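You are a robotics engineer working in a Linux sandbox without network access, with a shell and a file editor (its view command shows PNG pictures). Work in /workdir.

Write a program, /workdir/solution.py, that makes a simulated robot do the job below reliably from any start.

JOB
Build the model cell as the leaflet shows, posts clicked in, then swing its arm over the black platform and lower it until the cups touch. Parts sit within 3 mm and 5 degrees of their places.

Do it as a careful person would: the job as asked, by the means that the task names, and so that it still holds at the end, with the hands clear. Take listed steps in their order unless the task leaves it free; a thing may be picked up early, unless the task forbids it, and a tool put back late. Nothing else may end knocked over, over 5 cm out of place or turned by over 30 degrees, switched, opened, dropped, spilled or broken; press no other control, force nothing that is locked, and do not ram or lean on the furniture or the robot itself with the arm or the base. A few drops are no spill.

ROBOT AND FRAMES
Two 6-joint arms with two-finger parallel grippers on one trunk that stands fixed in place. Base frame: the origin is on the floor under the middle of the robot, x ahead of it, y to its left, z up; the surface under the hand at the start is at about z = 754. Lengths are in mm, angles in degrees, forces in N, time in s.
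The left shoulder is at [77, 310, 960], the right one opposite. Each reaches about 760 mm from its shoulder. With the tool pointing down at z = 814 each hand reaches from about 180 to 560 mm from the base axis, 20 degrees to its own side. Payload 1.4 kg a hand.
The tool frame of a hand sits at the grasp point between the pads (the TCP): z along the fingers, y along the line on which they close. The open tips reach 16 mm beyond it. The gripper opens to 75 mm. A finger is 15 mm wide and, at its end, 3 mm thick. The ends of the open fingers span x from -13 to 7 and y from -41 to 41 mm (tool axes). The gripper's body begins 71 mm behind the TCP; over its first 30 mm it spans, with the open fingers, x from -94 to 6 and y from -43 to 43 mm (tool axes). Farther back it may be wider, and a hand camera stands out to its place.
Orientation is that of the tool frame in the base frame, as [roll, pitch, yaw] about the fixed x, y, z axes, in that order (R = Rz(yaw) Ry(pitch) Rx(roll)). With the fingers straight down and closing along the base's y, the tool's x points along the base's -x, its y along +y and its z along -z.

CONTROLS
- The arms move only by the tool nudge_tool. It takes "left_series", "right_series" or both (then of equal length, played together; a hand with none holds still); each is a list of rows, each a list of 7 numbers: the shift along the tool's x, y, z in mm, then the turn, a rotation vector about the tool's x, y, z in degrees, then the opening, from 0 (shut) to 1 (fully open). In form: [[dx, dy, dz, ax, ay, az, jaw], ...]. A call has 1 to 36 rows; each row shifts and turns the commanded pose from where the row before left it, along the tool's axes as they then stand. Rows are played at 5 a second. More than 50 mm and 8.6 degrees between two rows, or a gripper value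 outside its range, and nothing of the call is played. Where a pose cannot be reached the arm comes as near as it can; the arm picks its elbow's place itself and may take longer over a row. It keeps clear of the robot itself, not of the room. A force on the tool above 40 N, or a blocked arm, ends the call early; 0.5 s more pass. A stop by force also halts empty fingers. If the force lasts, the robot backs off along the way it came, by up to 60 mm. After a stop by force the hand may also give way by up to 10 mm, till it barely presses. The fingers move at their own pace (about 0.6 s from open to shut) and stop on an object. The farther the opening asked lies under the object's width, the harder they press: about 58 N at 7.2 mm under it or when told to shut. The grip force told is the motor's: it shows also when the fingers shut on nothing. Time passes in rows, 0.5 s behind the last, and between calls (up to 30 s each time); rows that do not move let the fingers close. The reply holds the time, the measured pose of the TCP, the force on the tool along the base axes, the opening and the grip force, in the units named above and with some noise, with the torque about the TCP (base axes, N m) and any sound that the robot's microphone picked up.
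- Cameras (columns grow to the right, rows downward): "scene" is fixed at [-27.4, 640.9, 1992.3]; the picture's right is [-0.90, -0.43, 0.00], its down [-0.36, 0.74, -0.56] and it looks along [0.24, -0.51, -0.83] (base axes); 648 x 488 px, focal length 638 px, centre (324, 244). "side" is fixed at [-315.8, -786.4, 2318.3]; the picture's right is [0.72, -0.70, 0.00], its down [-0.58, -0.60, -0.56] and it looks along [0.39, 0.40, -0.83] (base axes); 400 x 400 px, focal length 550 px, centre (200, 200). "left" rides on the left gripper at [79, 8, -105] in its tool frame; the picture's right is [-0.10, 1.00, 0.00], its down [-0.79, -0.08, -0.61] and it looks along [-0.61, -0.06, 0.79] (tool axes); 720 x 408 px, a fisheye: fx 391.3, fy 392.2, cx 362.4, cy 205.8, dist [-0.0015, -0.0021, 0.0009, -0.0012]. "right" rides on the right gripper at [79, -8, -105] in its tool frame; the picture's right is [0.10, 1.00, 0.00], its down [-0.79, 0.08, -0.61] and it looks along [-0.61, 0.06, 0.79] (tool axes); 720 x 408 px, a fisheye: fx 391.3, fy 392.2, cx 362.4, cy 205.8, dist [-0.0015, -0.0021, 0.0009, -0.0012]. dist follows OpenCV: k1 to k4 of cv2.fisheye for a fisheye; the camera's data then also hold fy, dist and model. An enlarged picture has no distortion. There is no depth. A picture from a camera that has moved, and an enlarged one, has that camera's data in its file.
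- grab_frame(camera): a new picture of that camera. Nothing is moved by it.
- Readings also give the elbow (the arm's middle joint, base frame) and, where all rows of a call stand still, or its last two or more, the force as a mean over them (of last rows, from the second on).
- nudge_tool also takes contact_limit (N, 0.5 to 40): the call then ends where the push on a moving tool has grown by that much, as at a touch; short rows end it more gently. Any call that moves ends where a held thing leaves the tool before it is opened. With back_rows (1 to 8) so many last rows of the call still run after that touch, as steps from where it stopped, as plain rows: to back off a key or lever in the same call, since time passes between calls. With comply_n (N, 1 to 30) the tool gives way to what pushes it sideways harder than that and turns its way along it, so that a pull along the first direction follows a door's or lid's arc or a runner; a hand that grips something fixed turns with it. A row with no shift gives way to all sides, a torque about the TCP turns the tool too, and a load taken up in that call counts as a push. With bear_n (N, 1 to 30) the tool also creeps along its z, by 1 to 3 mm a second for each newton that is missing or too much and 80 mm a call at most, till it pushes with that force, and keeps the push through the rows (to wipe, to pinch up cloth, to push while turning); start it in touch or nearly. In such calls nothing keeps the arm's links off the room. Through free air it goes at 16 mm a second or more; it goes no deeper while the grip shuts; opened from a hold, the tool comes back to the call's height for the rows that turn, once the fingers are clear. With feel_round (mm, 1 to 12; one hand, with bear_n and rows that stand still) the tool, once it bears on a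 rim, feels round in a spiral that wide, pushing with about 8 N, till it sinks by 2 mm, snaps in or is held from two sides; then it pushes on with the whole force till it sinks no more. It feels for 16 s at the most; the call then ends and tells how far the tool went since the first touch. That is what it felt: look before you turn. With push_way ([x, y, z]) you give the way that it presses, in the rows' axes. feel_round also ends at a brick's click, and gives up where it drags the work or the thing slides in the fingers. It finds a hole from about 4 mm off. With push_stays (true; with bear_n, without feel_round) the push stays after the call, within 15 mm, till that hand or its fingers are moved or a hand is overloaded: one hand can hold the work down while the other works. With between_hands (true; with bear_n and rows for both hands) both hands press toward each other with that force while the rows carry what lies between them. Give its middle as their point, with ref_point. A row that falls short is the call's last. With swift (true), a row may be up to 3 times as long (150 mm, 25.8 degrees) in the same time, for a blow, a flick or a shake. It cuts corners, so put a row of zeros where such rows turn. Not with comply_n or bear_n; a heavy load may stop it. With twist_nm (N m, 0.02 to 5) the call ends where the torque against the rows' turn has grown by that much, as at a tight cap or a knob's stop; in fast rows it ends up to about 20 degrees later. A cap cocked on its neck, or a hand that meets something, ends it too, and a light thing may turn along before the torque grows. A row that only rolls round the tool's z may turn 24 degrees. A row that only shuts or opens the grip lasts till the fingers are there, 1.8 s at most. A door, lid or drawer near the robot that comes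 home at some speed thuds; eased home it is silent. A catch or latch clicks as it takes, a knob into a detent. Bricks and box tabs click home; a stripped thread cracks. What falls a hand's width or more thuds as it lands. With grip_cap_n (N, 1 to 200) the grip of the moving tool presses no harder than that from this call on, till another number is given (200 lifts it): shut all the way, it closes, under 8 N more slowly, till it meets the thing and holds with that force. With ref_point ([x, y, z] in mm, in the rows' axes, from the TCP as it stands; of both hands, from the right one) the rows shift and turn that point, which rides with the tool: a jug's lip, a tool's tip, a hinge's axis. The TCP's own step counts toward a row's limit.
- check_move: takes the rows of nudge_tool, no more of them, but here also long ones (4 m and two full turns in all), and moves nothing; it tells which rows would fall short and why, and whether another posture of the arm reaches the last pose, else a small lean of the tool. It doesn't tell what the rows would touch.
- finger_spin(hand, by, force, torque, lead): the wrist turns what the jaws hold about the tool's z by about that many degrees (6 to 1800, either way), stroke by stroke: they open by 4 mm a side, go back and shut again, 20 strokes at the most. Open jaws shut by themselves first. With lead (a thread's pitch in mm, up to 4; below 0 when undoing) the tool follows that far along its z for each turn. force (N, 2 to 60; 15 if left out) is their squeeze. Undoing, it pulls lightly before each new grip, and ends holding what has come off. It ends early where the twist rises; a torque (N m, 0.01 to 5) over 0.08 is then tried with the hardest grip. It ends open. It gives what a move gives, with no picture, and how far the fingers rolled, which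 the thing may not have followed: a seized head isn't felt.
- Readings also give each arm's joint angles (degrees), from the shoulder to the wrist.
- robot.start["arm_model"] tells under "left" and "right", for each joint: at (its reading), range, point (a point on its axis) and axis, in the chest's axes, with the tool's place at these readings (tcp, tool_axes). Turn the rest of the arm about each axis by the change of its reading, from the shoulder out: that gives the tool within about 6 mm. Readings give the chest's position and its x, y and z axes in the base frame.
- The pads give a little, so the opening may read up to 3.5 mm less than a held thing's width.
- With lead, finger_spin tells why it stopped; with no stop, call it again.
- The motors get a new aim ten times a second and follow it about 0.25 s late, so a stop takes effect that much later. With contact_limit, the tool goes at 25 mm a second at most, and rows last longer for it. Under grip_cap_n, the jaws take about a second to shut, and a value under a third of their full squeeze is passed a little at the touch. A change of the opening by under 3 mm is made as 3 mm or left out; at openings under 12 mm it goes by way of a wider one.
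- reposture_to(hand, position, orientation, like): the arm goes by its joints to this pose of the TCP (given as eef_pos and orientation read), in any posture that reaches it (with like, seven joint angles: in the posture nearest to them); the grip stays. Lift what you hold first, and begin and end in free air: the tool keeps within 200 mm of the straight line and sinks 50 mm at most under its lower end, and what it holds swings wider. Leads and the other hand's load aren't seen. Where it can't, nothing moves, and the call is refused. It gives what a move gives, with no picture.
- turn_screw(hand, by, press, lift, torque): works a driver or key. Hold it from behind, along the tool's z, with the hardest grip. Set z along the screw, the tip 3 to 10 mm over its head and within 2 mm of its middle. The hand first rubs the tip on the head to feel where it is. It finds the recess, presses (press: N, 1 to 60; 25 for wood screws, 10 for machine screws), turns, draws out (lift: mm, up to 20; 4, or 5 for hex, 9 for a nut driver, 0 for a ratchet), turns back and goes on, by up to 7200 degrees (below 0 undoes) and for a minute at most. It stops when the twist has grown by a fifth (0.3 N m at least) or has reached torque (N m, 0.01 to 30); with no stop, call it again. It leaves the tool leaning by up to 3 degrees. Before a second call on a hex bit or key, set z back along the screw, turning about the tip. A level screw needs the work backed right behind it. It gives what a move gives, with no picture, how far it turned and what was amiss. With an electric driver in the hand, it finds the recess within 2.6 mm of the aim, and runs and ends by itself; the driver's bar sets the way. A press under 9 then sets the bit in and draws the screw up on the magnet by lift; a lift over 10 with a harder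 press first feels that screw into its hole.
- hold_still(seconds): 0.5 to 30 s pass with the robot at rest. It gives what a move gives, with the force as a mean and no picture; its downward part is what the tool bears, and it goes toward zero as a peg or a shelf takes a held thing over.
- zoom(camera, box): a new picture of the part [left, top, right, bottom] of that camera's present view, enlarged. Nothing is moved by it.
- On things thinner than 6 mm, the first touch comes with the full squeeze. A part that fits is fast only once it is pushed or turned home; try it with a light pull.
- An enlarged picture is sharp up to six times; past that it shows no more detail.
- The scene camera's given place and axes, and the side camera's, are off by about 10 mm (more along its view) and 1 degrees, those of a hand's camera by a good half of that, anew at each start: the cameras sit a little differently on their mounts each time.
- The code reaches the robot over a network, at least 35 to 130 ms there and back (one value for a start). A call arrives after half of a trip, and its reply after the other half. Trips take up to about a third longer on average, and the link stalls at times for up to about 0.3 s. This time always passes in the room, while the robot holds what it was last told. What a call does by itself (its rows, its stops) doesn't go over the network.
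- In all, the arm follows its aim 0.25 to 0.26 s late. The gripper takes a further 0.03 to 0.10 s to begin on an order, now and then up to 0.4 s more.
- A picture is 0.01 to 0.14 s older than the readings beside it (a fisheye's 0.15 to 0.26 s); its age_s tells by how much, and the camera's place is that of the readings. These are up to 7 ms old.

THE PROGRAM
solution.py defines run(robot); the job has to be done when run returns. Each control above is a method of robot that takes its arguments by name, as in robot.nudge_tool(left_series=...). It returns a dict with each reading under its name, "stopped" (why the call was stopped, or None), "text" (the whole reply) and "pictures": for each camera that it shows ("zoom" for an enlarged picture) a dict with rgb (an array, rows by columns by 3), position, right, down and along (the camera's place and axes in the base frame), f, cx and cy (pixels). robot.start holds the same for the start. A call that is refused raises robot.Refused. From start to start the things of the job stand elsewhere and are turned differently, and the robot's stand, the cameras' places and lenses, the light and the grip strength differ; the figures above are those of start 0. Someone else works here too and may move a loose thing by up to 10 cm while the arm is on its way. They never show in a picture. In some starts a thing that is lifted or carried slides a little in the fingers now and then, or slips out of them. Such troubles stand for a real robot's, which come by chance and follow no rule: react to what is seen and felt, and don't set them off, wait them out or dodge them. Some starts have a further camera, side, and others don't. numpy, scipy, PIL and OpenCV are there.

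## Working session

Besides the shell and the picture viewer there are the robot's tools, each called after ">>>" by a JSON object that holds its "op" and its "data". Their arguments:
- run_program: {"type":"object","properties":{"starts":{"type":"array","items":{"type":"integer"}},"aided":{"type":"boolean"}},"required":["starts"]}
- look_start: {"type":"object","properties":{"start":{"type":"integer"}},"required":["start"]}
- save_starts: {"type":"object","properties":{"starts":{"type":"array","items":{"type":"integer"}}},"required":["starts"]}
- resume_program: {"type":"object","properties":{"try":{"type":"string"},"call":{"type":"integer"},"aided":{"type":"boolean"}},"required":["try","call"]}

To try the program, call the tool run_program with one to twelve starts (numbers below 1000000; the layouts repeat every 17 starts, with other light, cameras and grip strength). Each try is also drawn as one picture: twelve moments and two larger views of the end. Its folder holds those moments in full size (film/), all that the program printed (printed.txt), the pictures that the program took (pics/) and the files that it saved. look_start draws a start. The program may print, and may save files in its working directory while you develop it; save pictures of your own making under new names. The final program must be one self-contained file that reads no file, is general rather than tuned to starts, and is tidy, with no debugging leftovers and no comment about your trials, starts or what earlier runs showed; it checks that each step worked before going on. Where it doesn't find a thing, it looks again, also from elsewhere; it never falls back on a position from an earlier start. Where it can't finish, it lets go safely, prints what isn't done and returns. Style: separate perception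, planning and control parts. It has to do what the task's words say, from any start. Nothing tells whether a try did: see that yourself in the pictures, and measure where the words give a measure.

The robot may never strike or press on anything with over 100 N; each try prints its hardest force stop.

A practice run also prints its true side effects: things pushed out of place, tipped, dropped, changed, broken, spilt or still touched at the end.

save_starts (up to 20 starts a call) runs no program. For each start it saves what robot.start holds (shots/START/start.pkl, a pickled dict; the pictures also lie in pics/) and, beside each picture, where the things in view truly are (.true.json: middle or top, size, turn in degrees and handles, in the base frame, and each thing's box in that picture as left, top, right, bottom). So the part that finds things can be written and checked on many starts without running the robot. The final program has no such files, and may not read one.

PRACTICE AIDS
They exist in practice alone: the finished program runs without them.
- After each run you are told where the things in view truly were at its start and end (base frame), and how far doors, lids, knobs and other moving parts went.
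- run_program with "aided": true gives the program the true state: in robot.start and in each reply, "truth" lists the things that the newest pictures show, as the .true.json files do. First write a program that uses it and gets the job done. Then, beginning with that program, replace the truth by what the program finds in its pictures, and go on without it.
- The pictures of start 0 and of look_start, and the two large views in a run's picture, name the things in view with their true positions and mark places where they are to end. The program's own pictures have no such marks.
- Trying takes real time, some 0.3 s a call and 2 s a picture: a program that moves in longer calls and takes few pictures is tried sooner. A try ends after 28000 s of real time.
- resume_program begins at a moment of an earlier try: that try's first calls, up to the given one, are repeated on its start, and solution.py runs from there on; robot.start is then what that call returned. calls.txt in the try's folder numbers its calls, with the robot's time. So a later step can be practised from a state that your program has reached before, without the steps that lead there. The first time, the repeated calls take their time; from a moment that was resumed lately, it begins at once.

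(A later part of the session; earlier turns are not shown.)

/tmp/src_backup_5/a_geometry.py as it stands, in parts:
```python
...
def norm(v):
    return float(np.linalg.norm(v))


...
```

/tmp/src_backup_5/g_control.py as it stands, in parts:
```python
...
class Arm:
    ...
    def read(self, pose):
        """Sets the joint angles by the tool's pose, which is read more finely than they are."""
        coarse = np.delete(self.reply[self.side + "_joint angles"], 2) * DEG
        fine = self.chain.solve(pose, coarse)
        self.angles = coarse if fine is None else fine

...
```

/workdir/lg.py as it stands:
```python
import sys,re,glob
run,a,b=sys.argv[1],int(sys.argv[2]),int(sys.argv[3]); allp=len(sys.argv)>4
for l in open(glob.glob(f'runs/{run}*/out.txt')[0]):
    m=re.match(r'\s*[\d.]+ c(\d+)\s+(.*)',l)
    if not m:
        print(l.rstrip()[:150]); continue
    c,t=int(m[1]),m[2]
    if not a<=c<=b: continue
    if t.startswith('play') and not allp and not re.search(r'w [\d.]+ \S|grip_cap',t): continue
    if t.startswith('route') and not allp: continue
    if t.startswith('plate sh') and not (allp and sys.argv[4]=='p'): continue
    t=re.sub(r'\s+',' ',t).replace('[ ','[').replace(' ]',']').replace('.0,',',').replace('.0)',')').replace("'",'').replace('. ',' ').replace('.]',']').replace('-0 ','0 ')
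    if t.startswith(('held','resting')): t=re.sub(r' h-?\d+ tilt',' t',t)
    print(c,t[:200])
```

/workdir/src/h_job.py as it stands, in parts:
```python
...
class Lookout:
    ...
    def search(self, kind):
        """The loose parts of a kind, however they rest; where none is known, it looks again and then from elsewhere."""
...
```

View /workdir/v/a.png

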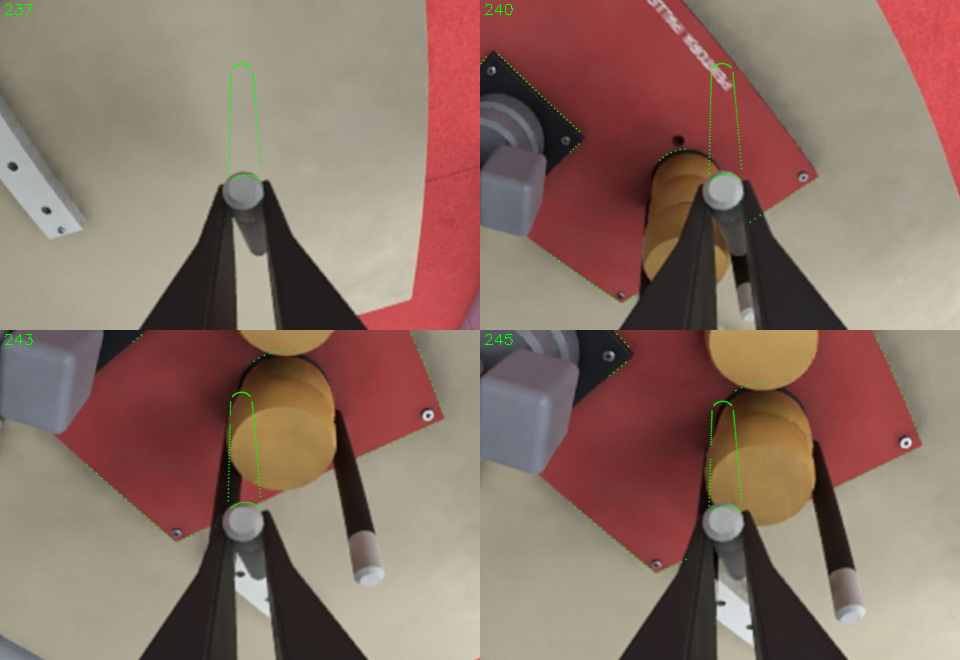

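```bash
cd /workdir; python3 - <<'E'
import glob,re,numpy as np
errs=[]
for f in sorted(glob.glob('runs/02[5-9]*/out.txt')+glob.glob('runs/03*/out.txt')):
    L=open(f).read().splitlines(); stopped=None
    for k,l in enumerate(L):
        if 'stopped in' in l or 'out of reach' in l: stopped=re.search(r'c\d+',l)[0]
        if k and ' route ' in L[k-1] and ' play ' in l:
            m=re.search(r'err \[(.*?)\] r([\d.]+) F \[(.*?)\]',l); e=np.linalg.norm([float(x) for x in m[1].split()]); errs.append((e,float(m[2])))
            if e>6 or float(m[2])>1.05: print(f.split('/')[1],re.search(r'c\d+',l)[0],'%.1f'%e,m[2],'F',m[3],'last stop',stopped,'| next:',re.sub(r'.*play','',L[k+1])[:12],re.search(r'err.*?r[\d.]+|$',L[k+1])[0])
errs=np.array(errs); print(len(errs),np.percentile(errs,[50,90,99],axis=0))
E
grep -h "held post" runs/028*/out.txt runs/029*/out.txt | grep -o "\*[0-9.]*/[0-9]*" | tr -d '*' | awk -F/ '{print $2, $1}' | sort -n | head -5; python3 lg.py 029_start25 160 160 a | cut -c1-400
```

```text
025_start0 c138 10.1 1.4 F -0. -0. -1. last stop None | next:  428.2 c139  
025_start0 c187 5.1 1.3 F -0.  0. -0. last stop c152 | next:  551.1 c188  
025_start0 c263 4.8 1.4 F 1. 1. 1. last stop c152 | next:  726.7 c264  
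025_start0 c387 5.3 1.1 F  1. -1.  0. last stop c345 | next: 1095.0 c388  
025_start0 c458 6.1 0.7 F  0. -1. -0. last stop c345 | next: 1296.2 c459  
025_start0 c502 6.6 1.4 F -2. -0.  4. last stop c483 | next: 1439.9 c503  
025_start0 c538 9.4 1.5 F 0. 2. 4. last stop c483 | next: 1537.9 c539  
025_start0 c597 6.3 1.0 F 0. 2. 0. last stop c575 | next: 1688.1 c598  
025_start0 c615 6.3 1.0 F -1.  0.  1. last stop c575 | next: 1726.1 c616  
025_start0 c651 6.1 1.2 F -0.  1. -1. last stop c575 | next: 1826.4 c652  
025_start0 c676 8.4 1.4 F  1. -1. -1. last stop c575 | next: 1865.7 c677  
025_start0 c706 10.1 0.9 F  1.  1. -1. last stop c575 | next: 1928.6 c707  
025_start0 c731 8.8 1.1 F  1. -2.  0. last stop c575 | next: 1965.7 c732  
025_start0 c742 8.0 0.9 F  1. -1.  0. last stop c575 | next: 1983.7 c743  
025_start0 c767 6.8 0.7 F  0. -1. -0. last stop c575 | next: 2020.1 c768  
025_start0 c779 6.6 0.7 F -1.  1. -1. last stop c575 | next: 2034.6 c780  
025_start0 c790 7.2 0.9 F  1. -2.  0. last stop c575 | next: 2055.6 c791  
025_start0 c802 11.8 1.3 F  0. -1. -1. last stop c575 | next: 2070.0 c803  
025_start0 c813 8.8 1.1 F -1. -1.  0. last stop c575 | next: 2087.8 c814  
025_start0 c835 8.4 0.9 F  0.  0. -0. last stop c575 | next: 2120.5 c836  
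025_start0 c846 7.0 0.6 F -2.  1. -0. last stop c575 | next: 2133.1 c847  
025_start0 c857 10.7 1.0 F  0.  0. -0. last stop c575 | next: 2154.7 c858  
025_start0 c869 11.1 0.8 F  0. -0. -1. last stop c575 | next: 2168.0 c870  
025_start0 c880 8.9 1.2 F  1.  0. -0. last stop c575 | next: 2185.9 c881  
025_start0 c895 6.3 0.4 F  0. -1. -0. last stop c575 | next: 2222.5 c896  
025_start0 c899 6.5 0.9 F  0. -1.  0. last stop c575 | next: 2233.3 c900  
025_start0 c921 6.3 0.7 F -2.  5. -0. last stop c575 | next: 2300.7 c922  
025_start0 c932 6.5 0.8 F -1.  1. -1. last stop c575 | next: 2354.5 c933  
025_start0 c959 9.5 1.0 F -0.  0.  1. last stop c575 | next: 2400.5 c960  
025_start0 c987 6.8 0.5 F -3.  2. -1. last stop c575 | next: 2443.2 c988  
025_start0 c997 6.4 0.9 F -2. -1. -1. last stop c575 | next: 2456.4 c998  
025_start0 c1001 6.7 0.6 F -1.  1. -0. last stop c575 | next: 2461.6 c1002 
025_start0 c1005 7.9 0.6 F  0.  1. -0. last stop c575 | next: 2467.2 c1006 
025_start0 c1010 6.4 1.0 F -2.  1. -0. last stop c575 | next: 2473.9 c1011 
025_start0 c1020 6.9 0.9 F -0. -0.  1. last stop c575 | next: 2514.6 c1021 
025_start0 c1039 8.3 0.6 F -1.  2. -1. last stop c575 | next: 2582.2 c1040 
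025_start0 c1043 7.2 0.9 F -1.  1. -1. last stop c575 | next: 2588.7 c1044 
025_start0 c1048 6.6 1.2 F -0. -0.  1. last stop c575 | next: 2596.6 c1049 
025_start0 c1052 5.6 1.2 F -1.  0. -1. last stop c575 | next: 2603.2 c1053 
025_start0 c1056 9.4 0.9 F  7.  3. -0. last stop c575 | next: 2633.1 c1057 
025_start0 c1058 7.0 1.1 F -1.  0. -0. last stop c575 | next: 2645.8 c1059 
025_start0 c1077 8.1 0.6 F -5.  1. -1. last stop c575 | next: 2718.6 c1078 
025_start0 c1081 6.6 0.7 F -1.  2. -0. last stop c575 | next: 2726.5 c1082 
025_start0 c1086 7.8 1.2 F -1.  2. -0. last stop c575 | next: 2734.4 c1087 
025_start0 c1090 3.6 1.1 F -2.  1.  0. last stop c575 | next: 2740.8 c1091 
025_start0 c1101 4.2 1.1 F  1. -0.  0. last stop c575 | next: 2810.0 c1103 
025_start0 c1110 2.5 1.1 F 2. 0. 0. last stop c575 | next: 2899.7 c1110 
025_start0 c1121 7.6 0.7 F -2.  1. -1. last stop c575 | next: 2917.6 c1122 
025_start0 c1125 6.4 0.9 F -1.  1. -1. last stop c575 | next: 2925.3 c1126 
025_start0 c1127 7.7 0.7 F -1. -0. -0. last stop c575 | next: 2936.3 c1128 
025_start0 c1137 6.5 0.4 F -0. -0. -0. last stop c575 | next: 2962.7 c1138 
025_start0 c1150 8.0 0.8 F  1. -0.  0. last stop c575 | next: 2999.8 c1151 
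025_start0 c1162 7.6 0.7 F -3.  3. -0. last stop c575 | next: 3017.2 c1163 
025_start0 c1179 8.4 0.8 F -2.  1. -1. last stop c575 | next: 3054.4 c1180 
025_start0 c1189 6.8 0.7 F -2.  0.  1. last stop c575 | next: 3072.7 c1190 
025_start0 c1191 6.5 0.6 F  1. -0.  0. last stop c575 | next: 3076.2 c1192 
025_start0 c1193 6.6 0.5 F -5.  2. -1. last stop c575 | next: 3079.0 c1194 
025_start0 c1195 7.0 0.8 F  2. -1. -0. last stop c575 | next: 3082.7 c1196 
025_start0 c1197 7.7 0.8 F -1.  2. -0. last stop c575 | next: 3085.4 c1198 
025_start0 c1202 8.4 1.0 F -0.  2. -0. last stop c575 | next: 3093.4 c1203 
025_start0 c1204 4.7 1.1 F  2. -1. -0. last stop c575 | next: 3096.3 c1205 
025_start0 c1206 7.1 1.2 F -1.  1. -0. last stop c575 | next: 3098.8 c1207 
025_start0 c1217 7.6 0.8 F -1. -2. -2. last stop c575 | next: 3139.5 c1218 
025_start0 c1221 7.7 0.6 F -4. -2. -1. last stop c575 | next: 3146.2 c1222 
025_start0 c1223 6.4 0.3 F  1. -1.  1. last stop c575 | next: 3149.2 c1224 
025_start0 c1225 7.5 0.4 F -1.  1. -0. last stop c575 | next: 3152.1 c1226 
025_start0 c1229 7.0 0.7 F -1.  1. -1. last stop c575 | next: 3161.8 c1230 
025_start0 c1234 9.8 1.2 F -1.  3. -1. last stop c575 | next: 3174.8 c1235 
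025_start0 c1238 5.5 1.1 F -1.  0. -0. last stop c575 | next: 3182.6 c1239 
025_start0 c1242 7.2 0.7 F -1. -1. -0. last stop c575 | next: 3207.0 c1243 
025_start0 c1253 6.3 0.6 F 3. 2. 1. last stop c575 | next: 3231.9 c1254 
025_start0 c1257 7.8 0.7 F -1.  1. -1. last stop c575 | next: 3239.5 c1258 
025_start0 c1261 7.9 0.9 F -1.  2. -0. last stop c575 | next: 3248.5 c1262 
025_start0 c1266 8.6 0.9 F -0.  1. -0. last stop c575 | next: 3258.0 c1267 
025_start0 c1270 6.1 1.0 F -1.  1. -1. last stop c575 | next: 3265.4 c1271 
025_start0 c1285 6.2 0.7 F -0. -0. -1. last stop c575 | next: 3312.8 c1286 
025_start0 c1287 6.6 0.7 F  1.  1. -0. last stop c575 | next: 3317.8 c1288 
025_start0 c1289 8.4 0.8 F -1. -0. -1. last stop c575 | next: 3322.2 c1290 
025_start0 c1293 6.1 0.8 F  0. -1.  1. last stop c575 | next: 3332.7 c1294 
025_start0 c1298 9.2 1.1 F 0. 1. 0. last stop c575 | next: 3343.3 c1299 
025_start0 c1302 4.8 1.2 F -2.  1.  0. last stop c575 | next: 3348.9 c1303 
025_start0 c1306 8.3 0.9 F  1. -0. -0. last stop c575 | next: 3369.0 c1307 
025_start0 c1317 7.5 0.6 F -1. -0. -1. last stop c575 | next: 3388.5 c1318 
025_start0 c1321 6.2 0.5 F -1.  0. -0. last stop c575 | next: 3395.7 c1322 
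025_start0 c1325 8.3 0.6 F -0.  2. -1. last stop c575 | next: 3401.7 c1326 
025_start0 c1330 9.1 0.8 F -3.  5. -1. last stop c575 | next: 3411.1 c1331 
025_start0 c1334 6.4 0.9 F -2.  1.  0. last stop c575 | next: 3418.3 c1335 
025_start0 c1342 5.3 1.1 F -0. -0. -1. last stop c575 | next: 3450.8 c1342 
025_start0 c1349 6.2 0.6 F -2. -2. -0. last stop c575 | next: 3462.9 c1350 
025_start0 c1353 6.8 0.6 F -0.  0.  1. last stop c575 | next: 3469.8 c1354 
025_start0 c1355 6.4 0.5 F  1. -0. -1. last stop c575 | next: 3474.3 c1356 
025_start0 c1357 7.4 0.7 F -1.  2. -1. last stop c575 | next: 3477.3 c1358 
025_start0 c1362 8.7 1.2 F -0.  2. -0. last stop c575 | next: 3491.0 c1363 
025_start0 c1364 6.2 1.0 F  1. -0.  0. last stop c575 | next: 3496.5 c1365 
025_start0 c1377 6.3 0.7 F  0. -0. -0. last stop c575 | next: 3545.9 c1378 
025_start0 c1381 6.8 0.8 F -2. -1. -1. last stop c575 | next: 3551.8 c1382 
025_start0 c1385 8.0 0.5 F -2.  1. -0. last stop c575 | next: 3558.9 c1386 
025_start0 c1387 6.7 0.9 F  1. -0.  1. last stop c575 | next: 3563.3 c1388 
025_start0 c1389 6.3 0.7 F -2.  1. -1. last stop c575 | next: 3566.0 c1390 
025_start0 c1391 6.9 0.6 F 0. 0. 0. last stop c575 | next: 3569.2 c1391 
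025_start0 c1394 8.5 1.1 F -0.  2.  0. last stop c575 | next: 3574.1 c1395 
025_start0 c1396 6.3 0.9 F -0. -1.  1. last stop c575 | next: 3577.0 c1397 
025_start0 c1398 7.0 1.0 F -1.  1. -1. last stop c575 | next: 3579.9 c1399 
025_start0 c1402 6.7 0.8 F -1. -1. -1. last stop c575 | next: 3609.2 c1403 
025_start0 c1404 2.8 1.2 F -0.  1. -0. last stop c575 | next: 3612.5 c1405 
025_start0 c1408 7.2 0.6 F  0.  1. -0. last stop c575 | next: 3632.5 c1408 
025_start0 c1433 6.8 0.9 F -1. -0. -0. last stop c575 | next: 3714.8 c1434 
025_start0 c1458 7.8 0.7 F  2. -2. -0. last stop c575 | next: 3781.9 c1459 
025_start0 c1469 6.7 0.8 F -0.  1. -1. last stop c575 | next: 3804.5 c1470 
025_start0 c1488 6.2 1.0 F -1. -1. -0. last stop c575 | next: 3851.2 c1489 
025_start0 c1492 8.1 0.7 F -2. -1. -0. last stop c575 | next: 3858.7 c1493 
025_start0 c1496 6.5 0.6 F -1.  1. -1. last stop c575 | next: 3865.5 c1497 
025_start0 c1498 6.3 0.6 F  1. -0.  0. last stop c575 | next: 3868.5 c1499 
025_start0 c1500 7.6 0.7 F -3.  5. -1. last stop c575 | next: 3871.8 c1501 
025_start0 c1502 7.5 1.0 F -0.  0.  1. last stop c575 | next: 3875.7 c1502 
025_start0 c1505 8.2 1.0 F 1. 0. 0. last stop c575 | next: 3881.2 c1506 
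025_start0 c1513 7.0 0.6 F -0. -1. -0. last stop c575 | next: 3902.1 c1514 
025_start0 c1517 3.5 1.2 F  1.  0. -0. last stop c575 | next: 3909.5 c1517 
025_start0 c1518 7.4 0.7 F  0. -0. -0. last stop c575 | next: 3912.0 c1519 
025_start0 c1520 8.3 0.8 F -0. -0.  1. last stop c575 | next: 3914.5 c1521 
025_start0 c1522 6.0 0.8 F 1. 1. 1. last stop c575 | next: 3917.4 c1523 
025_start0 c1524 8.9 0.6 F -2. -1. -0. last stop c575 | next: 3919.8 c1525 
025_start0 c1526 7.0 0.6 F  0. -1.  0. last stop c575 | next: 3923.5 c1527 
025_start0 c1528 8.2 0.6 F -3.  1. -1. last stop c575 | next: 3926.5 c1529 
025_start0 c1530 6.3 0.8 F -1.  1. -0. last stop c575 | next: 3930.3 c1531 
025_start0 c1532 6.7 0.5 F  0.  1. -1. last stop c575 | next: 3933.3 c1533 
025_start0 c1537 6.8 1.1 F -2.  3. -1. last stop c575 | next: 3941.3 c1538 
025_start0 c1541 5.6 1.1 F -2.  1.  0. last stop c575 | next: 3948.3 c1542 
025_start0 c1545 7.8 0.7 F -1. -1.  1. last stop c575 | next: 3969.8 c1546 
025_start0 c1549 3.1 1.2 F  1. -1.  0. last stop c575 | next: 3976.6 c1549 
025_start0 c1550 7.7 0.6 F -0. -0. -1. last stop c575 | next: 3978.6 c1551 
025_start0 c1552 6.8 0.7 F -0. -2. -0. last stop c575 | next: 3981.1 c1553 
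025_start0 c1554 8.6 0.7 F 2. 1. 1. last stop c575 | next: 3983.9 c1555 
025_start0 c1556 10.1 0.6 F -1. -1. -1. last stop c575 | next: 3986.1 c1557 
025_start0 c1558 6.4 0.9 F 1. 0. 1. last stop c575 | next: 3988.8 c1559 
025_start0 c1560 9.6 0.8 F -2.  1. -0. last stop c575 | next: 3991.3 c1561 
025_start0 c1562 7.4 1.1 F  1. -1.  1. last stop c575 | next: 3994.9 c1563 
025_start0 c1564 10.6 0.9 F  0.  1. -0. last stop c575 | next: 3997.2 c1565 
025_start0 c1566 6.8 0.9 F -0. -1. -1. last stop c575 | next: 4000.3 c1566 
025_start0 c1569 7.3 1.1 F -1.  3. -1. last stop c575 | next: 4004.7 c1570 
025_start0 c1573 6.3 1.1 F -1.  0. -0. last stop c575 | next: 4010.3 c1574 
025_start0 c1577 6.9 0.8 F -2. -1. -0. last stop c575 | next: 4040.4 c1578 
025_start0 c1581 4.6 1.2 F  2.  1. -0. last stop c575 | next: 4056.0 c1581 
025_start0 c1582 7.8 0.8 F -1.  0. -1. last stop c575 | next: 4058.6 c1583 
025_start0 c1584 6.9 0.7 F -1. -1. -0. last stop c575 | next: 4060.9 c1585 
025_start0 c1588 7.8 0.6 F -1. -0. -0. last stop c575 | next: 4066.3 c1589 
025_start0 c1590 7.1 0.7 F -0. -0.  0. last stop c575 | next: 4069.6 c1591 
025_start0 c1592 9.2 0.7 F  0. -0.  0. last stop c575 | next: 4072.9 c1593 
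025_start0 c1596 8.0 0.6 F -1.  1. -0. last stop c575 | next: 4080.5 c1597 
025_start0 c1601 8.5 0.8 F  1. -3.  0. last stop c575 | next: 4088.3 c1602 
025_start0 c1605 7.0 1.1 F -2.  1. -1. last stop c575 | next: 4094.5 c1606 
025_start0 c1614 7.9 0.6 F  0. -0. -1. last stop c575 | next: 4140.3 c1615 
025_start0 c1616 7.1 0.8 F -0. -2.  0. last stop c575 | next: 4142.6 c1617 
025_start0 c1618 7.2 0.6 F 1. 0. 0. last stop c575 | next: 4145.6 c1619 
025_start0 c1620 8.1 0.6 F -0. -0. -0. last stop c575 | next: 4147.8 c1621 
025_start0 c1622 6.4 0.6 F  1. -1.  0. last stop c575 | next: 4150.5 c1623 
025_start0 c1624 9.2 0.6 F -1.  1. -1. last stop c575 | next: 4153.1 c1625 
025_start0 c1626 6.5 0.7 F  1. -1.  0. last stop c575 | next: 4156.6 c1627 
025_start0 c1628 9.6 0.5 F -0.  1. -0. last stop c575 | next: 4159.9 c1629 
025_start0 c1630 6.9 0.7 F  1.  0. -0. last stop c575 | next: 4163.7 c1630 
025_start0 c1633 8.3 1.2 F -0.  1. -0. last stop c575 | next: 4170.0 c1634 
025_start0 c1637 5.7 1.1 F -1.  0. -1. last stop c575 | next: 4175.6 c1638 
025_start0 c1641 6.5 0.6 F -2. -1. -0. last stop c575 | next: 4194.0 c1642 
025_start0 c1646 6.0 0.8 F  0. -0.  0. last stop c575 | next: 4204.2 c1647 
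025_start0 c1648 7.8 0.7 F -1. -1. -0. last stop c575 | next: 4207.0 c1649 
025_start0 c1652 7.2 0.6 F -0. -1.  1. last stop c575 | next: 4212.3 c1653 
025_start0 c1654 6.0 0.4 F 0. 1. 0. last stop c575 | next: 4215.9 c1655 
025_start0 c1656 9.9 0.7 F -2.  1. -1. last stop c575 | next: 4218.5 c1657 
025_start0 c1658 6.6 1.0 F -0. -0.  1. last stop c575 | next: 4222.2 c1659 
025_start0 c1660 8.4 0.7 F -2.  1. -1. last stop c575 | next: 4224.8 c1661 
025_start0 c1665 8.4 0.8 F -1.  2. -1. last stop c575 | next: 4232.8 c1666 
025_start0 c1669 7.1 1.2 F -1.  1. -1. last stop c575 | next: 4239.1 c1670 
025_start0 c1673 6.9 0.6 F -1. -0. -0. last stop c575 | next: 4261.1 c1674 
025_start0 c1677 4.9 1.2 F  0. -0.  0. last stop c575 | next: 4270.0 c1677 
025_start0 c1678 7.7 0.5 F  0. -0. -0. last stop c575 | next: 4273.0 c1679 
025_start0 c1680 7.1 0.7 F -1. -1. -1. last stop c575 | next: 4276.3 c1681 
025_start0 c1682 6.0 0.8 F 2. 0. 1. last stop c575 | next: 4279.7 c1683 
025_start0 c1684 8.1 0.7 F -2. -1. -0. last stop c575 | next: 4282.5 c1685 
025_start0 c1686 7.2 0.8 F  2. -0.  0. last stop c575 | next: 4285.3 c1687 
025_start0 c1688 9.1 0.3 F -1.  0.  0. last stop c575 | next: 4288.9 c1689 
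025_start0 c1690 9.1 0.6 F  2. -0. -1. last stop c575 | next: 4293.0 c1691 
025_start0 c1692 8.1 0.4 F -1.  0. -1. last stop c575 | next: 4295.7 c1693 
025_start0 c1697 9.5 1.2 F -1.  2. -0. last stop c575 | next: 4303.6 c1698 
025_start0 c1701 6.8 0.9 F -2.  0. -0. last stop c575 | next: 4310.6 c1702 
025_start0 c1705 6.6 0.8 F  1. -1.  0. last stop c575 | next: 4336.4 c1706 
025_start0 c1709 4.8 1.1 F  1. -0.  0. last stop c575 | next: 4343.8 c1709 
025_start0 c1712 6.6 0.9 F -1. -2. -1. last stop c575 | next: 4348.6 c1713 
025_start0 c1716 9.0 0.7 F -1.  0. -0. last stop c575 | next: 4354.4 c1717 
025_start0 c1720 9.5 0.5 F  0. -0. -0. last stop c575 | next: 4361.1 c1721 
025_start0 c1722 6.4 0.7 F  0.  1. -0. last stop c575 | next: 4365.1 c1723 
025_start0 c1724 9.0 0.5 F -1.  1. -0. last stop c575 | next: 4368.3 c1725 
025_start0 c1726 6.3 0.9 F  0. -0.  1. last stop c575 | next: 4372.1 c1726 
025_start0 c1727 6.8 0.8 F  1. -0.  1. last stop c575 | next: 4374.8 c1728 
025_start0 c1729 9.3 0.9 F -0.  1. -0. last stop c575 | next: 4377.8 c1730 
025_start0 c1733 5.0 1.2 F -2. -0. -1. last stop c575 | next: 4383.7 c1734 
025_start0 c1737 6.6 0.7 F -1. -1. -1. last stop c575 | next: 4407.8 c1738 
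025_start0 c1743 6.5 0.9 F -0.  0.  0. last stop c575 | next: 4423.6 c1743 
025_start0 c1744 4.4 1.1 F -0. -0. -0. last stop c575 | next: 4430.0 c1746 
025_start0 c1749 6.6 0.6 F 0. 0. 1. last stop c575 | next: 4433.5 c1750 
< truncated lines 200-1262 >
...c2290 
025_start1 c2291 4.2 1.1 F 1. 1. 1. last stop c95 | next: 4963.1 c2291 
025_start1 c2302 7.8 0.1 F -1. -1.  1. last stop c95 | next: 4979.5 c2303 
025_start1 c2306 6.7 0.2 F -1.  0.  0. last stop c95 | next: 4985.0 c2307 
025_start1 c2309 8.2 1.6 F  1. -0. -0. last stop c95 | next: 4993.0 c2310 
025_start1 c2311 6.9 1.5 F -0. -2. -1. last stop c95 | next: 4995.6 c2312 
025_start1 c2313 4.9 1.2 F 0. 0. 1. last stop c95 | next: 4999.0 c2314 
025_start1 c2315 5.9 1.4 F -1. -2. -0. last stop c95 | next: 5001.4 c2316 
025_start1 c2317 7.4 1.3 F  1. -0.  0. last stop c95 | next: 5004.8 c2318 
025_start1 c2319 9.3 1.4 F -1.  1. -1. last stop c95 | next: 5007.9 c2320 
025_start1 c2321 6.6 1.2 F  1. -1. -0. last stop c95 | next: 5012.0 c2322 
025_start1 c2323 6.2 1.6 F -1.  1. -1. last stop c95 | next: 5014.8 c2324 
025_start1 c2332 7.5 1.6 F -1.  0.  0. last stop c95 | next: 5037.8 c2333 
025_start1 c2336 9.8 1.3 F -1. -2. -1. last stop c95 | next: 5043.3 c2337 
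025_start1 c2338 5.5 1.5 F -1. -1. -1. last stop c95 | next: 5045.7 c2339 
025_start1 c2340 3.6 1.2 F -1.  0.  0. last stop c95 | next: 5048.4 c2341 
025_start1 c2342 4.7 1.3 F -2. -0. -0. last stop c95 | next: 5050.9 c2343 
025_start1 c2344 7.5 1.1 F  2. -1. -0. last stop c95 | next: 5053.5 c2345 
025_start1 c2346 7.7 1.4 F -1.  1. -1. last stop c95 | next: 5056.1 c2347 
025_start1 c2348 5.6 1.1 F  0. -0. -0. last stop c95 | next: 5058.9 c2349 
025_start1 c2350 5.2 1.5 F -1.  1. -1. last stop c95 | next: 5061.8 c2351 
025_start1 c2359 6.2 0.1 F -1.  1. -1. last stop c95 | next: 5075.7 c2360 
025_start1 c2363 7.0 0.1 F -0. -1. -2. last stop c95 | next: 5081.0 c2364 
025_start1 c2367 6.2 0.3 F -1. -1.  0. last stop c95 | next: 5086.3 c2368 
025_start1 c2369 6.0 0.3 F  1. -1.  0. last stop c95 | next: 5091.4 c2369 
025_start1 c2370 7.2 1.5 F  1.  0. -0. last stop c95 | next: 5094.0 c2371 
025_start1 c2372 6.9 1.5 F -1. -2.  0. last stop c95 | next: 5096.6 c2373 
025_start1 c2374 4.0 1.2 F  1.  1. -0. last stop c95 | next: 5099.3 c2375 
025_start1 c2376 5.3 1.5 F -1. -0. -1. last stop c95 | next: 5101.5 c2377 
025_start1 c2378 5.7 1.3 F  0. -0.  0. last stop c95 | next: 5104.8 c2379 
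025_start1 c2380 7.8 1.2 F -3.  2. -1. last stop c95 | next: 5107.3 c2381 
025_start1 c2382 7.4 0.9 F  1. -1. -0. last stop c95 | next: 5110.3 c2383 
025_start1 c2384 4.9 1.4 F -1.  2. -1. last stop c95 | next: 5112.9 c2385 
025_start1 c2389 6.1 0.3 F -1.  2. -1. last stop c95 | next: 5122.1 c2390 
025_start1 c2393 7.0 1.6 F -0. -0.  0. last stop c95 | next: 5136.3 c2394 
025_start1 c2397 8.9 1.3 F  0. -1.  1. last stop c95 | next: 5141.8 c2398 
025_start1 c2399 6.8 1.4 F -1. -1.  0. last stop c95 | next: 5144.1 c2400 
025_start1 c2401 4.9 1.3 F 1. 1. 1. last stop c95 | next: 5147.2 c2402 
025_start1 c2403 4.1 1.3 F -2. -1. -1. last stop c95 | next: 5149.7 c2404 
025_start1 c2405 5.3 1.1 F  1.  1. -0. last stop c95 | next: 5152.4 c2406 
025_start1 c2407 6.9 1.4 F -2.  1. -1. last stop c95 | next: 5154.8 c2408 
025_start1 c2409 5.2 1.1 F  1. -0. -0. last stop c95 | next: 5157.8 c2410 
025_start1 c2411 6.3 1.6 F -1.  1.  0. last stop c95 | next: 5161.0 c2412 
025_start1 c2420 6.6 0.5 F -1.  1. -0. last stop c95 | next: 5176.0 c2421 
025_start1 c2422 6.4 0.2 F 1. 0. 0. last stop c95 | next: 5180.5 c2423 
025_start1 c2424 7.3 0.2 F -1. -1. -1. last stop c95 | next: 5183.3 c2425 
025_start1 c2428 6.1 0.2 F -1. -1. -0. last stop c95 | next: 5188.3 c2429 
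025_start1 c2431 6.3 1.4 F  0. -0.  1. last stop c95 | next: 5196.4 c2432 
025_start1 c2433 8.2 1.4 F -1. -1. -0. last stop c95 | next: 5198.5 c2434 
025_start1 c2435 5.8 1.2 F 1. 1. 1. last stop c95 | next: 5201.4 c2436 
025_start1 c2437 4.8 1.5 F -1. -0. -0. last stop c95 | next: 5203.8 c2438 
025_start1 c2439 5.3 1.2 F  1. -0.  1. last stop c95 | next: 5206.5 c2440 
025_start1 c2441 7.1 1.2 F -1.  1. -1. last stop c95 | next: 5209.1 c2442 
025_start1 c2443 7.6 0.9 F 1. 1. 1. last stop c95 | next: 5211.9 c2444 
025_start1 c2445 6.1 1.4 F -1.  1. -1. last stop c95 | next: 5214.3 c2446 
025_start1 c2447 6.5 0.9 F 2. 1. 1. last stop c95 | next: 5218.4 c2447 
025_start1 c2454 5.8 1.1 F 1. 0. 1. last stop c95 | next: 5237.1 c2455 
025_start1 c2458 8.4 1.3 F  0. -0. -1. last stop c95 | next: 5241.7 c2459 
025_start1 c2460 7.7 1.2 F -1. -2. -1. last stop c95 | next: 5243.8 c2461 
025_start1 c2462 4.9 1.5 F 0. 1. 0. last stop c95 | next: 5246.2 c2463 
025_start1 c2464 4.7 1.4 F -2. -0. -1. last stop c95 | next: 5248.4 c2465 
025_start1 c2466 5.0 1.2 F 1. 0. 0. last stop c95 | next: 5251.0 c2467 
025_start1 c2468 6.0 1.5 F -1.  0. -0. last stop c95 | next: 5253.6 c2469 
025_start1 c2472 3.2 1.4 F -1.  1.  0. last stop c95 | next: 5259.4 c2473 
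025_start1 c2474 6.1 0.9 F 0. 1. 0. last stop c95 | next: 5262.8 c2474 
025_start1 c2485 7.1 0.4 F -2.  0. -1. last stop c95 | next: 5277.5 c2486 
025_start1 c2489 6.8 0.2 F -1. -1. -1. last stop c95 | next: 5282.3 c2490 
025_start1 c2492 9.2 1.3 F 1. 0. 0. last stop c95 | next: 5289.0 c2493 
025_start1 c2494 7.9 1.3 F -1. -1. -1. last stop c95 | next: 5291.1 c2495 
025_start1 c2496 5.9 1.2 F 2. 0. 0. last stop c95 | next: 5293.5 c2497 
025_start1 c2498 5.5 1.4 F -2. -1. -0. last stop c95 | next: 5295.6 c2499 
025_start1 c2500 7.3 1.2 F  2.  0. -1. last stop c95 | next: 5298.1 c2501 
025_start1 c2502 6.7 1.2 F -2.  1. -0. last stop c95 | next: 5300.4 c2503 
025_start1 c2504 6.0 1.2 F  1. -1.  0. last stop c95 | next: 5303.1 c2505 
025_start1 c2506 5.9 1.6 F -3.  5. -1. last stop c95 | next: 5305.4 c2507 
025_start1 c2508 6.6 0.9 F  1.  1. -1. last stop c95 | next: 5308.8 c2508 
025_start1 c2515 7.2 1.2 F 1. 0. 0. last stop c95 | next: 5327.0 c2516 
025_start1 c2519 9.6 1.2 F  0. -0. -0. last stop c95 | next: 5332.1 c2520 
025_start1 c2521 8.2 1.3 F -1. -1.  0. last stop c95 | next: 5334.2 c2522 
025_start1 c2523 7.4 1.4 F  1. -0.  1. last stop c95 | next: 5336.5 c2524 
025_start1 c2525 4.3 1.4 F -2. -1. -1. last stop c95 | next: 5338.8 c2526 
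025_start1 c2527 6.2 1.2 F  1. -0. -1. last stop c95 | next: 5341.2 c2528 
025_start1 c2529 6.2 1.1 F -3.  2. -1. last stop c95 | next: 5351.9 c2530 
025_start1 c2533 9.5 1.4 F -0. -0. -0. last stop c95 | next: 5357.0 c2534 
025_start1 c2535 8.5 1.4 F  0. -1. -1. last stop c95 | next: 5359.0 c2536 
025_start1 c2537 6.8 1.2 F 0. 2. 0. last stop c95 | next: 5361.5 c2538 
025_start1 c2539 5.5 1.4 F -3. -1.  0. last stop c95 | next: 5363.8 c2540 
025_start1 c2541 5.6 1.2 F -0.  0.  0. last stop c95 | next: 5366.3 c2542 
025_start1 c2543 7.1 1.4 F -1.  0. -1. last stop c95 | next: 5368.8 c2544 
025_start1 c2545 6.3 1.1 F  0. -0.  0. last stop c95 | next: 5371.5 c2546 
025_start1 c2547 3.4 1.6 F -1.  1. -1. last stop c95 | next: 5374.0 c2548 
025_start1 c2549 6.0 1.1 F 1. 0. 0. last stop c95 | next: 5377.0 c2549 
025_start1 c2558 6.4 0.3 F -1.  0.  0. last stop c95 | next: 5388.8 c2559 
025_start1 c2561 8.4 1.5 F 0. 0. 1. last stop c95 | next: 5399.6 c2562 
025_start1 c2565 10.8 1.4 F  0. -1. -0. last stop c95 | next: 5404.6 c2566 
025_start1 c2567 8.0 1.4 F -0. -1. -1. last stop c95 | next: 5406.7 c2568 
025_start1 c2569 6.6 1.5 F 1. 0. 0. last stop c95 | next: 5409.2 c2570 
025_start1 c2571 3.0 1.4 F -2.  0. -0. last stop c95 | next: 5411.6 c2572 
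025_start1 c2573 6.8 1.3 F  1. -0.  0. last stop c95 | next: 5414.3 c2574 
025_start1 c2575 5.9 1.5 F  0. -0. -0. last stop c95 | next: 5416.9 c2576 
025_start1 c2577 3.9 1.1 F  0. -1.  0. last stop c95 | next: 5419.8 c2578 
025_start1 c2579 4.0 1.5 F -1.  3. -1. last stop c95 | next: 5422.1 c2580 
025_start1 c2592 7.1 0.1 F -1.  0. -0. last stop c95 | next: 5444.5 c2593 
025_start1 c2599 8.4 1.4 F  1.  1. -0. last stop c95 | next: 5459.7 c2600 
025_start1 c2601 8.2 1.4 F  0. -2. -1. last stop c95 | next: 5462.2 c2602 
025_start1 c2603 5.5 1.1 F 2. 0. 1. last stop c95 | next: 5464.7 c2604 
025_start1 c2605 4.6 1.2 F -1. -1.  0. last stop c95 | next: 5467.8 c2606 
025_start1 c2607 4.0 1.1 F  1. -1. -0. last stop c95 | next: 5471.6 c2608 
025_start1 c2609 6.9 1.6 F -1. -1. -0. last stop c95 | next: 5474.3 c2610 
025_start1 c2613 3.0 1.6 F -0.  1. -1. last stop c95 | next: 5482.1 c2614 
025_start1 c2615 5.3 1.2 F  0. -1.  0. last stop c95 | next: 5486.7 c2615 
025_start1 c2622 5.9 1.4 F -0.  0.  0. last stop c95 | next: 5508.1 c2623 
025_start3 c42 4.9 1.2 F -0. -0. -1. last stop c38 | next:  192.4 c42   
025_start3 c46 6.6 1.0 F -0.  1.  0. last stop c38 | next:  205.4 c47   
025_start3 c55 8.9 1.3 F  0. -1. -1. last stop c38 | next:  220.1 c56   
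025_start3 c101 5.9 1.1 F -1.  1. -0. last stop c38 | next:  337.5 c102  
025_start3 c125 11.2 2.0 F  2.  1. -0. last stop c38 | next:  406.3 c126  
025_start3 c127 18.4 3.1 F -1. -1.  1. last stop c38 | next:  412.0 c128  
025_start3 c142 6.4 1.0 F -1. -2. -1. last stop c38 | next:  475.4 c143  
025_start3 c148 4.7 1.2 F  1. -1. -0. last stop c38 | next:  504.2 c148  
025_start3 c153 4.7 1.1 F 0. 1. 1. last stop c38 | next:  519.3 c153  
025_start3 c177 4.5 1.1 F  1. -0.  0. last stop c38 | next:  600.8 c177  
025_start3 c227 7.6 1.0 F -0. -1. -0. last stop c38 | next:  748.4 c228  
025_start3 c229 10.2 1.1 F -1. -1. -1. last stop c38 | next:  751.5 c230  
025_start3 c231 5.2 1.1 F -0.  1. -1. last stop c38 | next:  755.2 c232  
025_start3 c233 4.7 1.1 F -2. -0. -1. last stop c38 | next:  758.3 c234  
025_start3 c235 1.6 1.2 F  1. -0. -0. last stop c38 | next:  766.1 c236  
025_start3 c245 9.4 1.6 F  1. -1.  3. last stop c38 | next:  808.1 c246  
025_start3 c257 4.1 1.1 F 1. 1. 1. last stop c38 | next:  841.6 c257  
025_start3 c287 6.6 0.7 F -0.  1.  1. last stop c38 | next:  948.5 c288  
025_start3 c289 10.2 1.3 F -0. -2.  1. last stop c38 | next:  951.0 c290  
025_start3 c291 3.8 1.1 F -0.  0.  1. last stop c38 | next:  954.1 c292  
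025_start3 c293 5.9 1.2 F -1. -0. -0. last stop c38 | next:  956.7 c294  
025_start3 c304 5.4 1.1 F  1. -1. -1. last stop c38 | next:  987.1 c305  
025_start3 c316 6.0 1.3 F 1. 1. 1. last stop c38 | next: 1013.4 c316  
025_start3 c321 5.9 1.2 F 1. 0. 1. last stop c38 | next: 1031.4 c321  
025_start3 c334 6.9 1.0 F -0.  0.  1. last stop c38 | next: 1067.6 c335  
025_start3 c351 8.8 1.1 F 1. 0. 0. last stop c38 | next: 1101.6 c351  
025_start3 c356 8.7 1.1 F 1. 1. 0. last stop c38 | next: 1120.0 c356  
025_start3 c370 5.1 1.1 F  1. -0. -0. last stop c38 | next: 1161.9 c371  
025_start3 c375 4.0 1.1 F -0.  0.  0. last stop c38 | next: 1181.9 c376  
025_start3 c385 7.1 1.3 F 0. 0. 0. last stop c38 | next: 1198.7 c385  
025_start3 c390 7.1 1.3 F -0. -0. -0. last stop c38 | next: 1218.1 c390  
025_start3 c394 8.7 1.1 F -1.  0. -0. last stop c38 | next: 1240.2 c395  
025_start3 c403 4.8 1.3 F -1. -0.  0. last stop c38 | next: 1262.7 c404  
025_start3 c410 6.6 0.9 F  1. -1.  0. last stop c38 | next: 1284.2 c411  
025_start3 c420 8.7 1.2 F  1. -1.  1. last stop c38 | next: 1298.9 c420  
025_start3 c425 8.6 1.2 F 1. 0. 0. last stop c38 | next: 1319.3 c425  
025_start3 c429 7.7 1.0 F -1. -0.  0. last stop c38 | next: 1340.6 c430  
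025_start3 c434 8.0 1.5 F -3.  0. -0. last stop c38 | next: 1353.5 c435  
025_start3 c436 6.4 1.0 F -1. -0. -0. last stop c38 | next: 1366.3 c437  
025_start3 c445 9.1 1.7 F  0. -0. -0. last stop c38 | next: 1391.4 c446  
025_start3 c452 7.4 1.3 F  0. -1. -1. last stop c38 | next: 1413.9 c453  
025_start3 c462 10.6 1.2 F 2. 0. 1. last stop c38 | next: 1429.1 c462  
025_start3 c467 10.4 1.2 F 1. 1. 1. last stop c38 | next: 1452.3 c467  
025_start3 c481 7.1 1.6 F  0. -1.  0. last stop c38 | next: 1501.7 c482  
025_start3 c498 10.6 1.2 F  1. -1. -0. last stop c38 | next: 1539.3 c498  
025_start3 c503 10.4 1.2 F 0. 0. 1. last stop c38 | next: 1556.7 c503  
025_start3 c519 8.0 1.9 F  1. -1. -1. last stop c38 | next: 1598.1 c520  
025_start3 c524 4.9 1.3 F -4.  1. -0. last stop c38 | next: 1612.5 c525  
025_start3 c534 9.6 1.0 F  0. -1. -1. last stop c38 | next: 1625.2 c534  
025_start3 c539 9.6 1.0 F -0.  0.  0. last stop c38 | next: 1643.4 c539  
025_start3 c543 6.0 1.1 F -1. -0. -1. last stop c38 | next: 1661.0 c544  
025_start3 c554 7.2 1.6 F  2. -0.  0. last stop c38 | next: 1681.2 c555  
025_start3 c561 6.8 1.4 F -1. -0.  0. last stop c38 | next: 1697.7 c562  
025_start3 c571 7.1 1.2 F 1. 1. 0. last stop c38 | next: 1710.4 c571  
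025_start3 c576 6.9 1.2 F 2. 0. 0. last stop c38 | next: 1727.8 c576  
025_start3 c580 6.6 1.0 F -0. -0. -0. last stop c38 | next: 1746.2 c581  
025_start3 c592 8.2 1.8 F  1. -2. -0. last stop c38 | next: 1769.4 c593  
025_start3 c599 4.6 1.1 F  0. -1.  0. last stop c38 | next: 1792.5 c600  
025_start3 c609 10.5 1.3 F  1. -0.  0. last stop c38 | next: 1808.8 c609  
025_start3 c614 10.4 1.4 F  1. -0.  1. last stop c38 | next: 1828.5 c614  
025_start3 c630 7.3 1.5 F  0. -0.  0. last stop c38 | next: 1868.7 c631  
025_start3 c632 5.4 1.3 F -1.  0.  1. last stop c38 | next: 1878.7 c633  
025_start3 c642 7.1 1.2 F -1. -2. -0. last stop c38 | next: 1893.7 c642  
025_start4 c200 9.7 1.6 F -1.  2.  4. last stop None | next:  698.9 c201  
025_start4 c739 6.3 0.3 F -0.  1.  1. last stop None | next: 1721.4 c740  
025_start4 c757 6.3 0.6 F 0. 1. 2. last stop None | next: 1749.1 c758  
025_start4 c771 7.4 0.5 F -2.  1. -1. last stop None | next: 1774.0 c772  
025_start4 c775 6.0 0.4 F -0.  1.  0. last stop None | next: 1778.5 c776  
025_start4 c867 7.3 0.6 F -1.  0. -0. last stop None | next: 1924.7 c868  
025_start4 c1721 6.9 0.6 F 0. 1. 0. last stop None | next: 3487.2 c1722 
025_start4 c1769 7.0 0.6 F  0. -1. -0. last stop None | next: 3578.3 c1770 
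025_start4 c1872 6.5 0.6 F -1.  2.  1. last stop None | next: 3812.2 c1873 
025_start4 c1956 7.0 0.9 F -1.  1. -1. last stop None | next: 3974.3 c1957 
026_start1 c153 6.7 0.2 F -0. -0.  1. last stop c136 | next:  r 0  p[-104 err [-6.4  1.6 -0.3] r0.2
027_start4 c242 8.9 1.0 F  1.  1. -1. last stop None | next:  l 0  p[167. err [ 0.6  1.6 -8.7] r1.0
027_start4 c283 2.0 1.1 F -0.  1.  1. last stop None | next:  l 0  p[-70. err [0.9 1.1 1.4] r1.1
028_start4 c134 6.3 0.4 F  1. -1.  0. last stop None | next:  422.6 c135  
028_start6 c239 17.0 0.2 F -1. -1. -0. last stop c236 | next:  r 0  p[-162 err [ -8.4  -3.5 -14.2] r0.1
029_start24 c104 7.1 0.5 F -0.  1. -0. last stop None | next:  r 0  p[-82. err [-3.4  1.5 -6. ] r0.5
029_start24 c115 9.0 0.5 F -1. -2. -1. last stop None | next:  r 0  p[-74. err [ 2.1 -0.8  8.6] r0.5
029_start24 c230 6.3 0.6 F  2.  0. -1. last stop None | next: 1045.2 c231  
031_start25 c238 34.4 7.5 F -4. -2.  1. last stop None | next:  l 0  p[-130 err [-31.5 -12.1   6.6] r7.5
4165 [[ 3.81051178  0.5       ]
 [ 8.25505886  1.3       ]
 [11.18942959  1.7       ]]
16 0.22
16 0.24
18 0.35
22 0.30
23 0.35
160 play l 25 p[65.4 238.2 278.4] h3 l33 err [0 0 0] r0.0 F [0 0 -0] w 0.0 heard: thud stopped in row 7 (left hand): the held thing left the tool; the commanded pose is now the measured one
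160 TROUBLE Halted the left arm did not get through its move
160 route 2 clear 153..128 q [6 44 55 76 87 -29] t0.0
```

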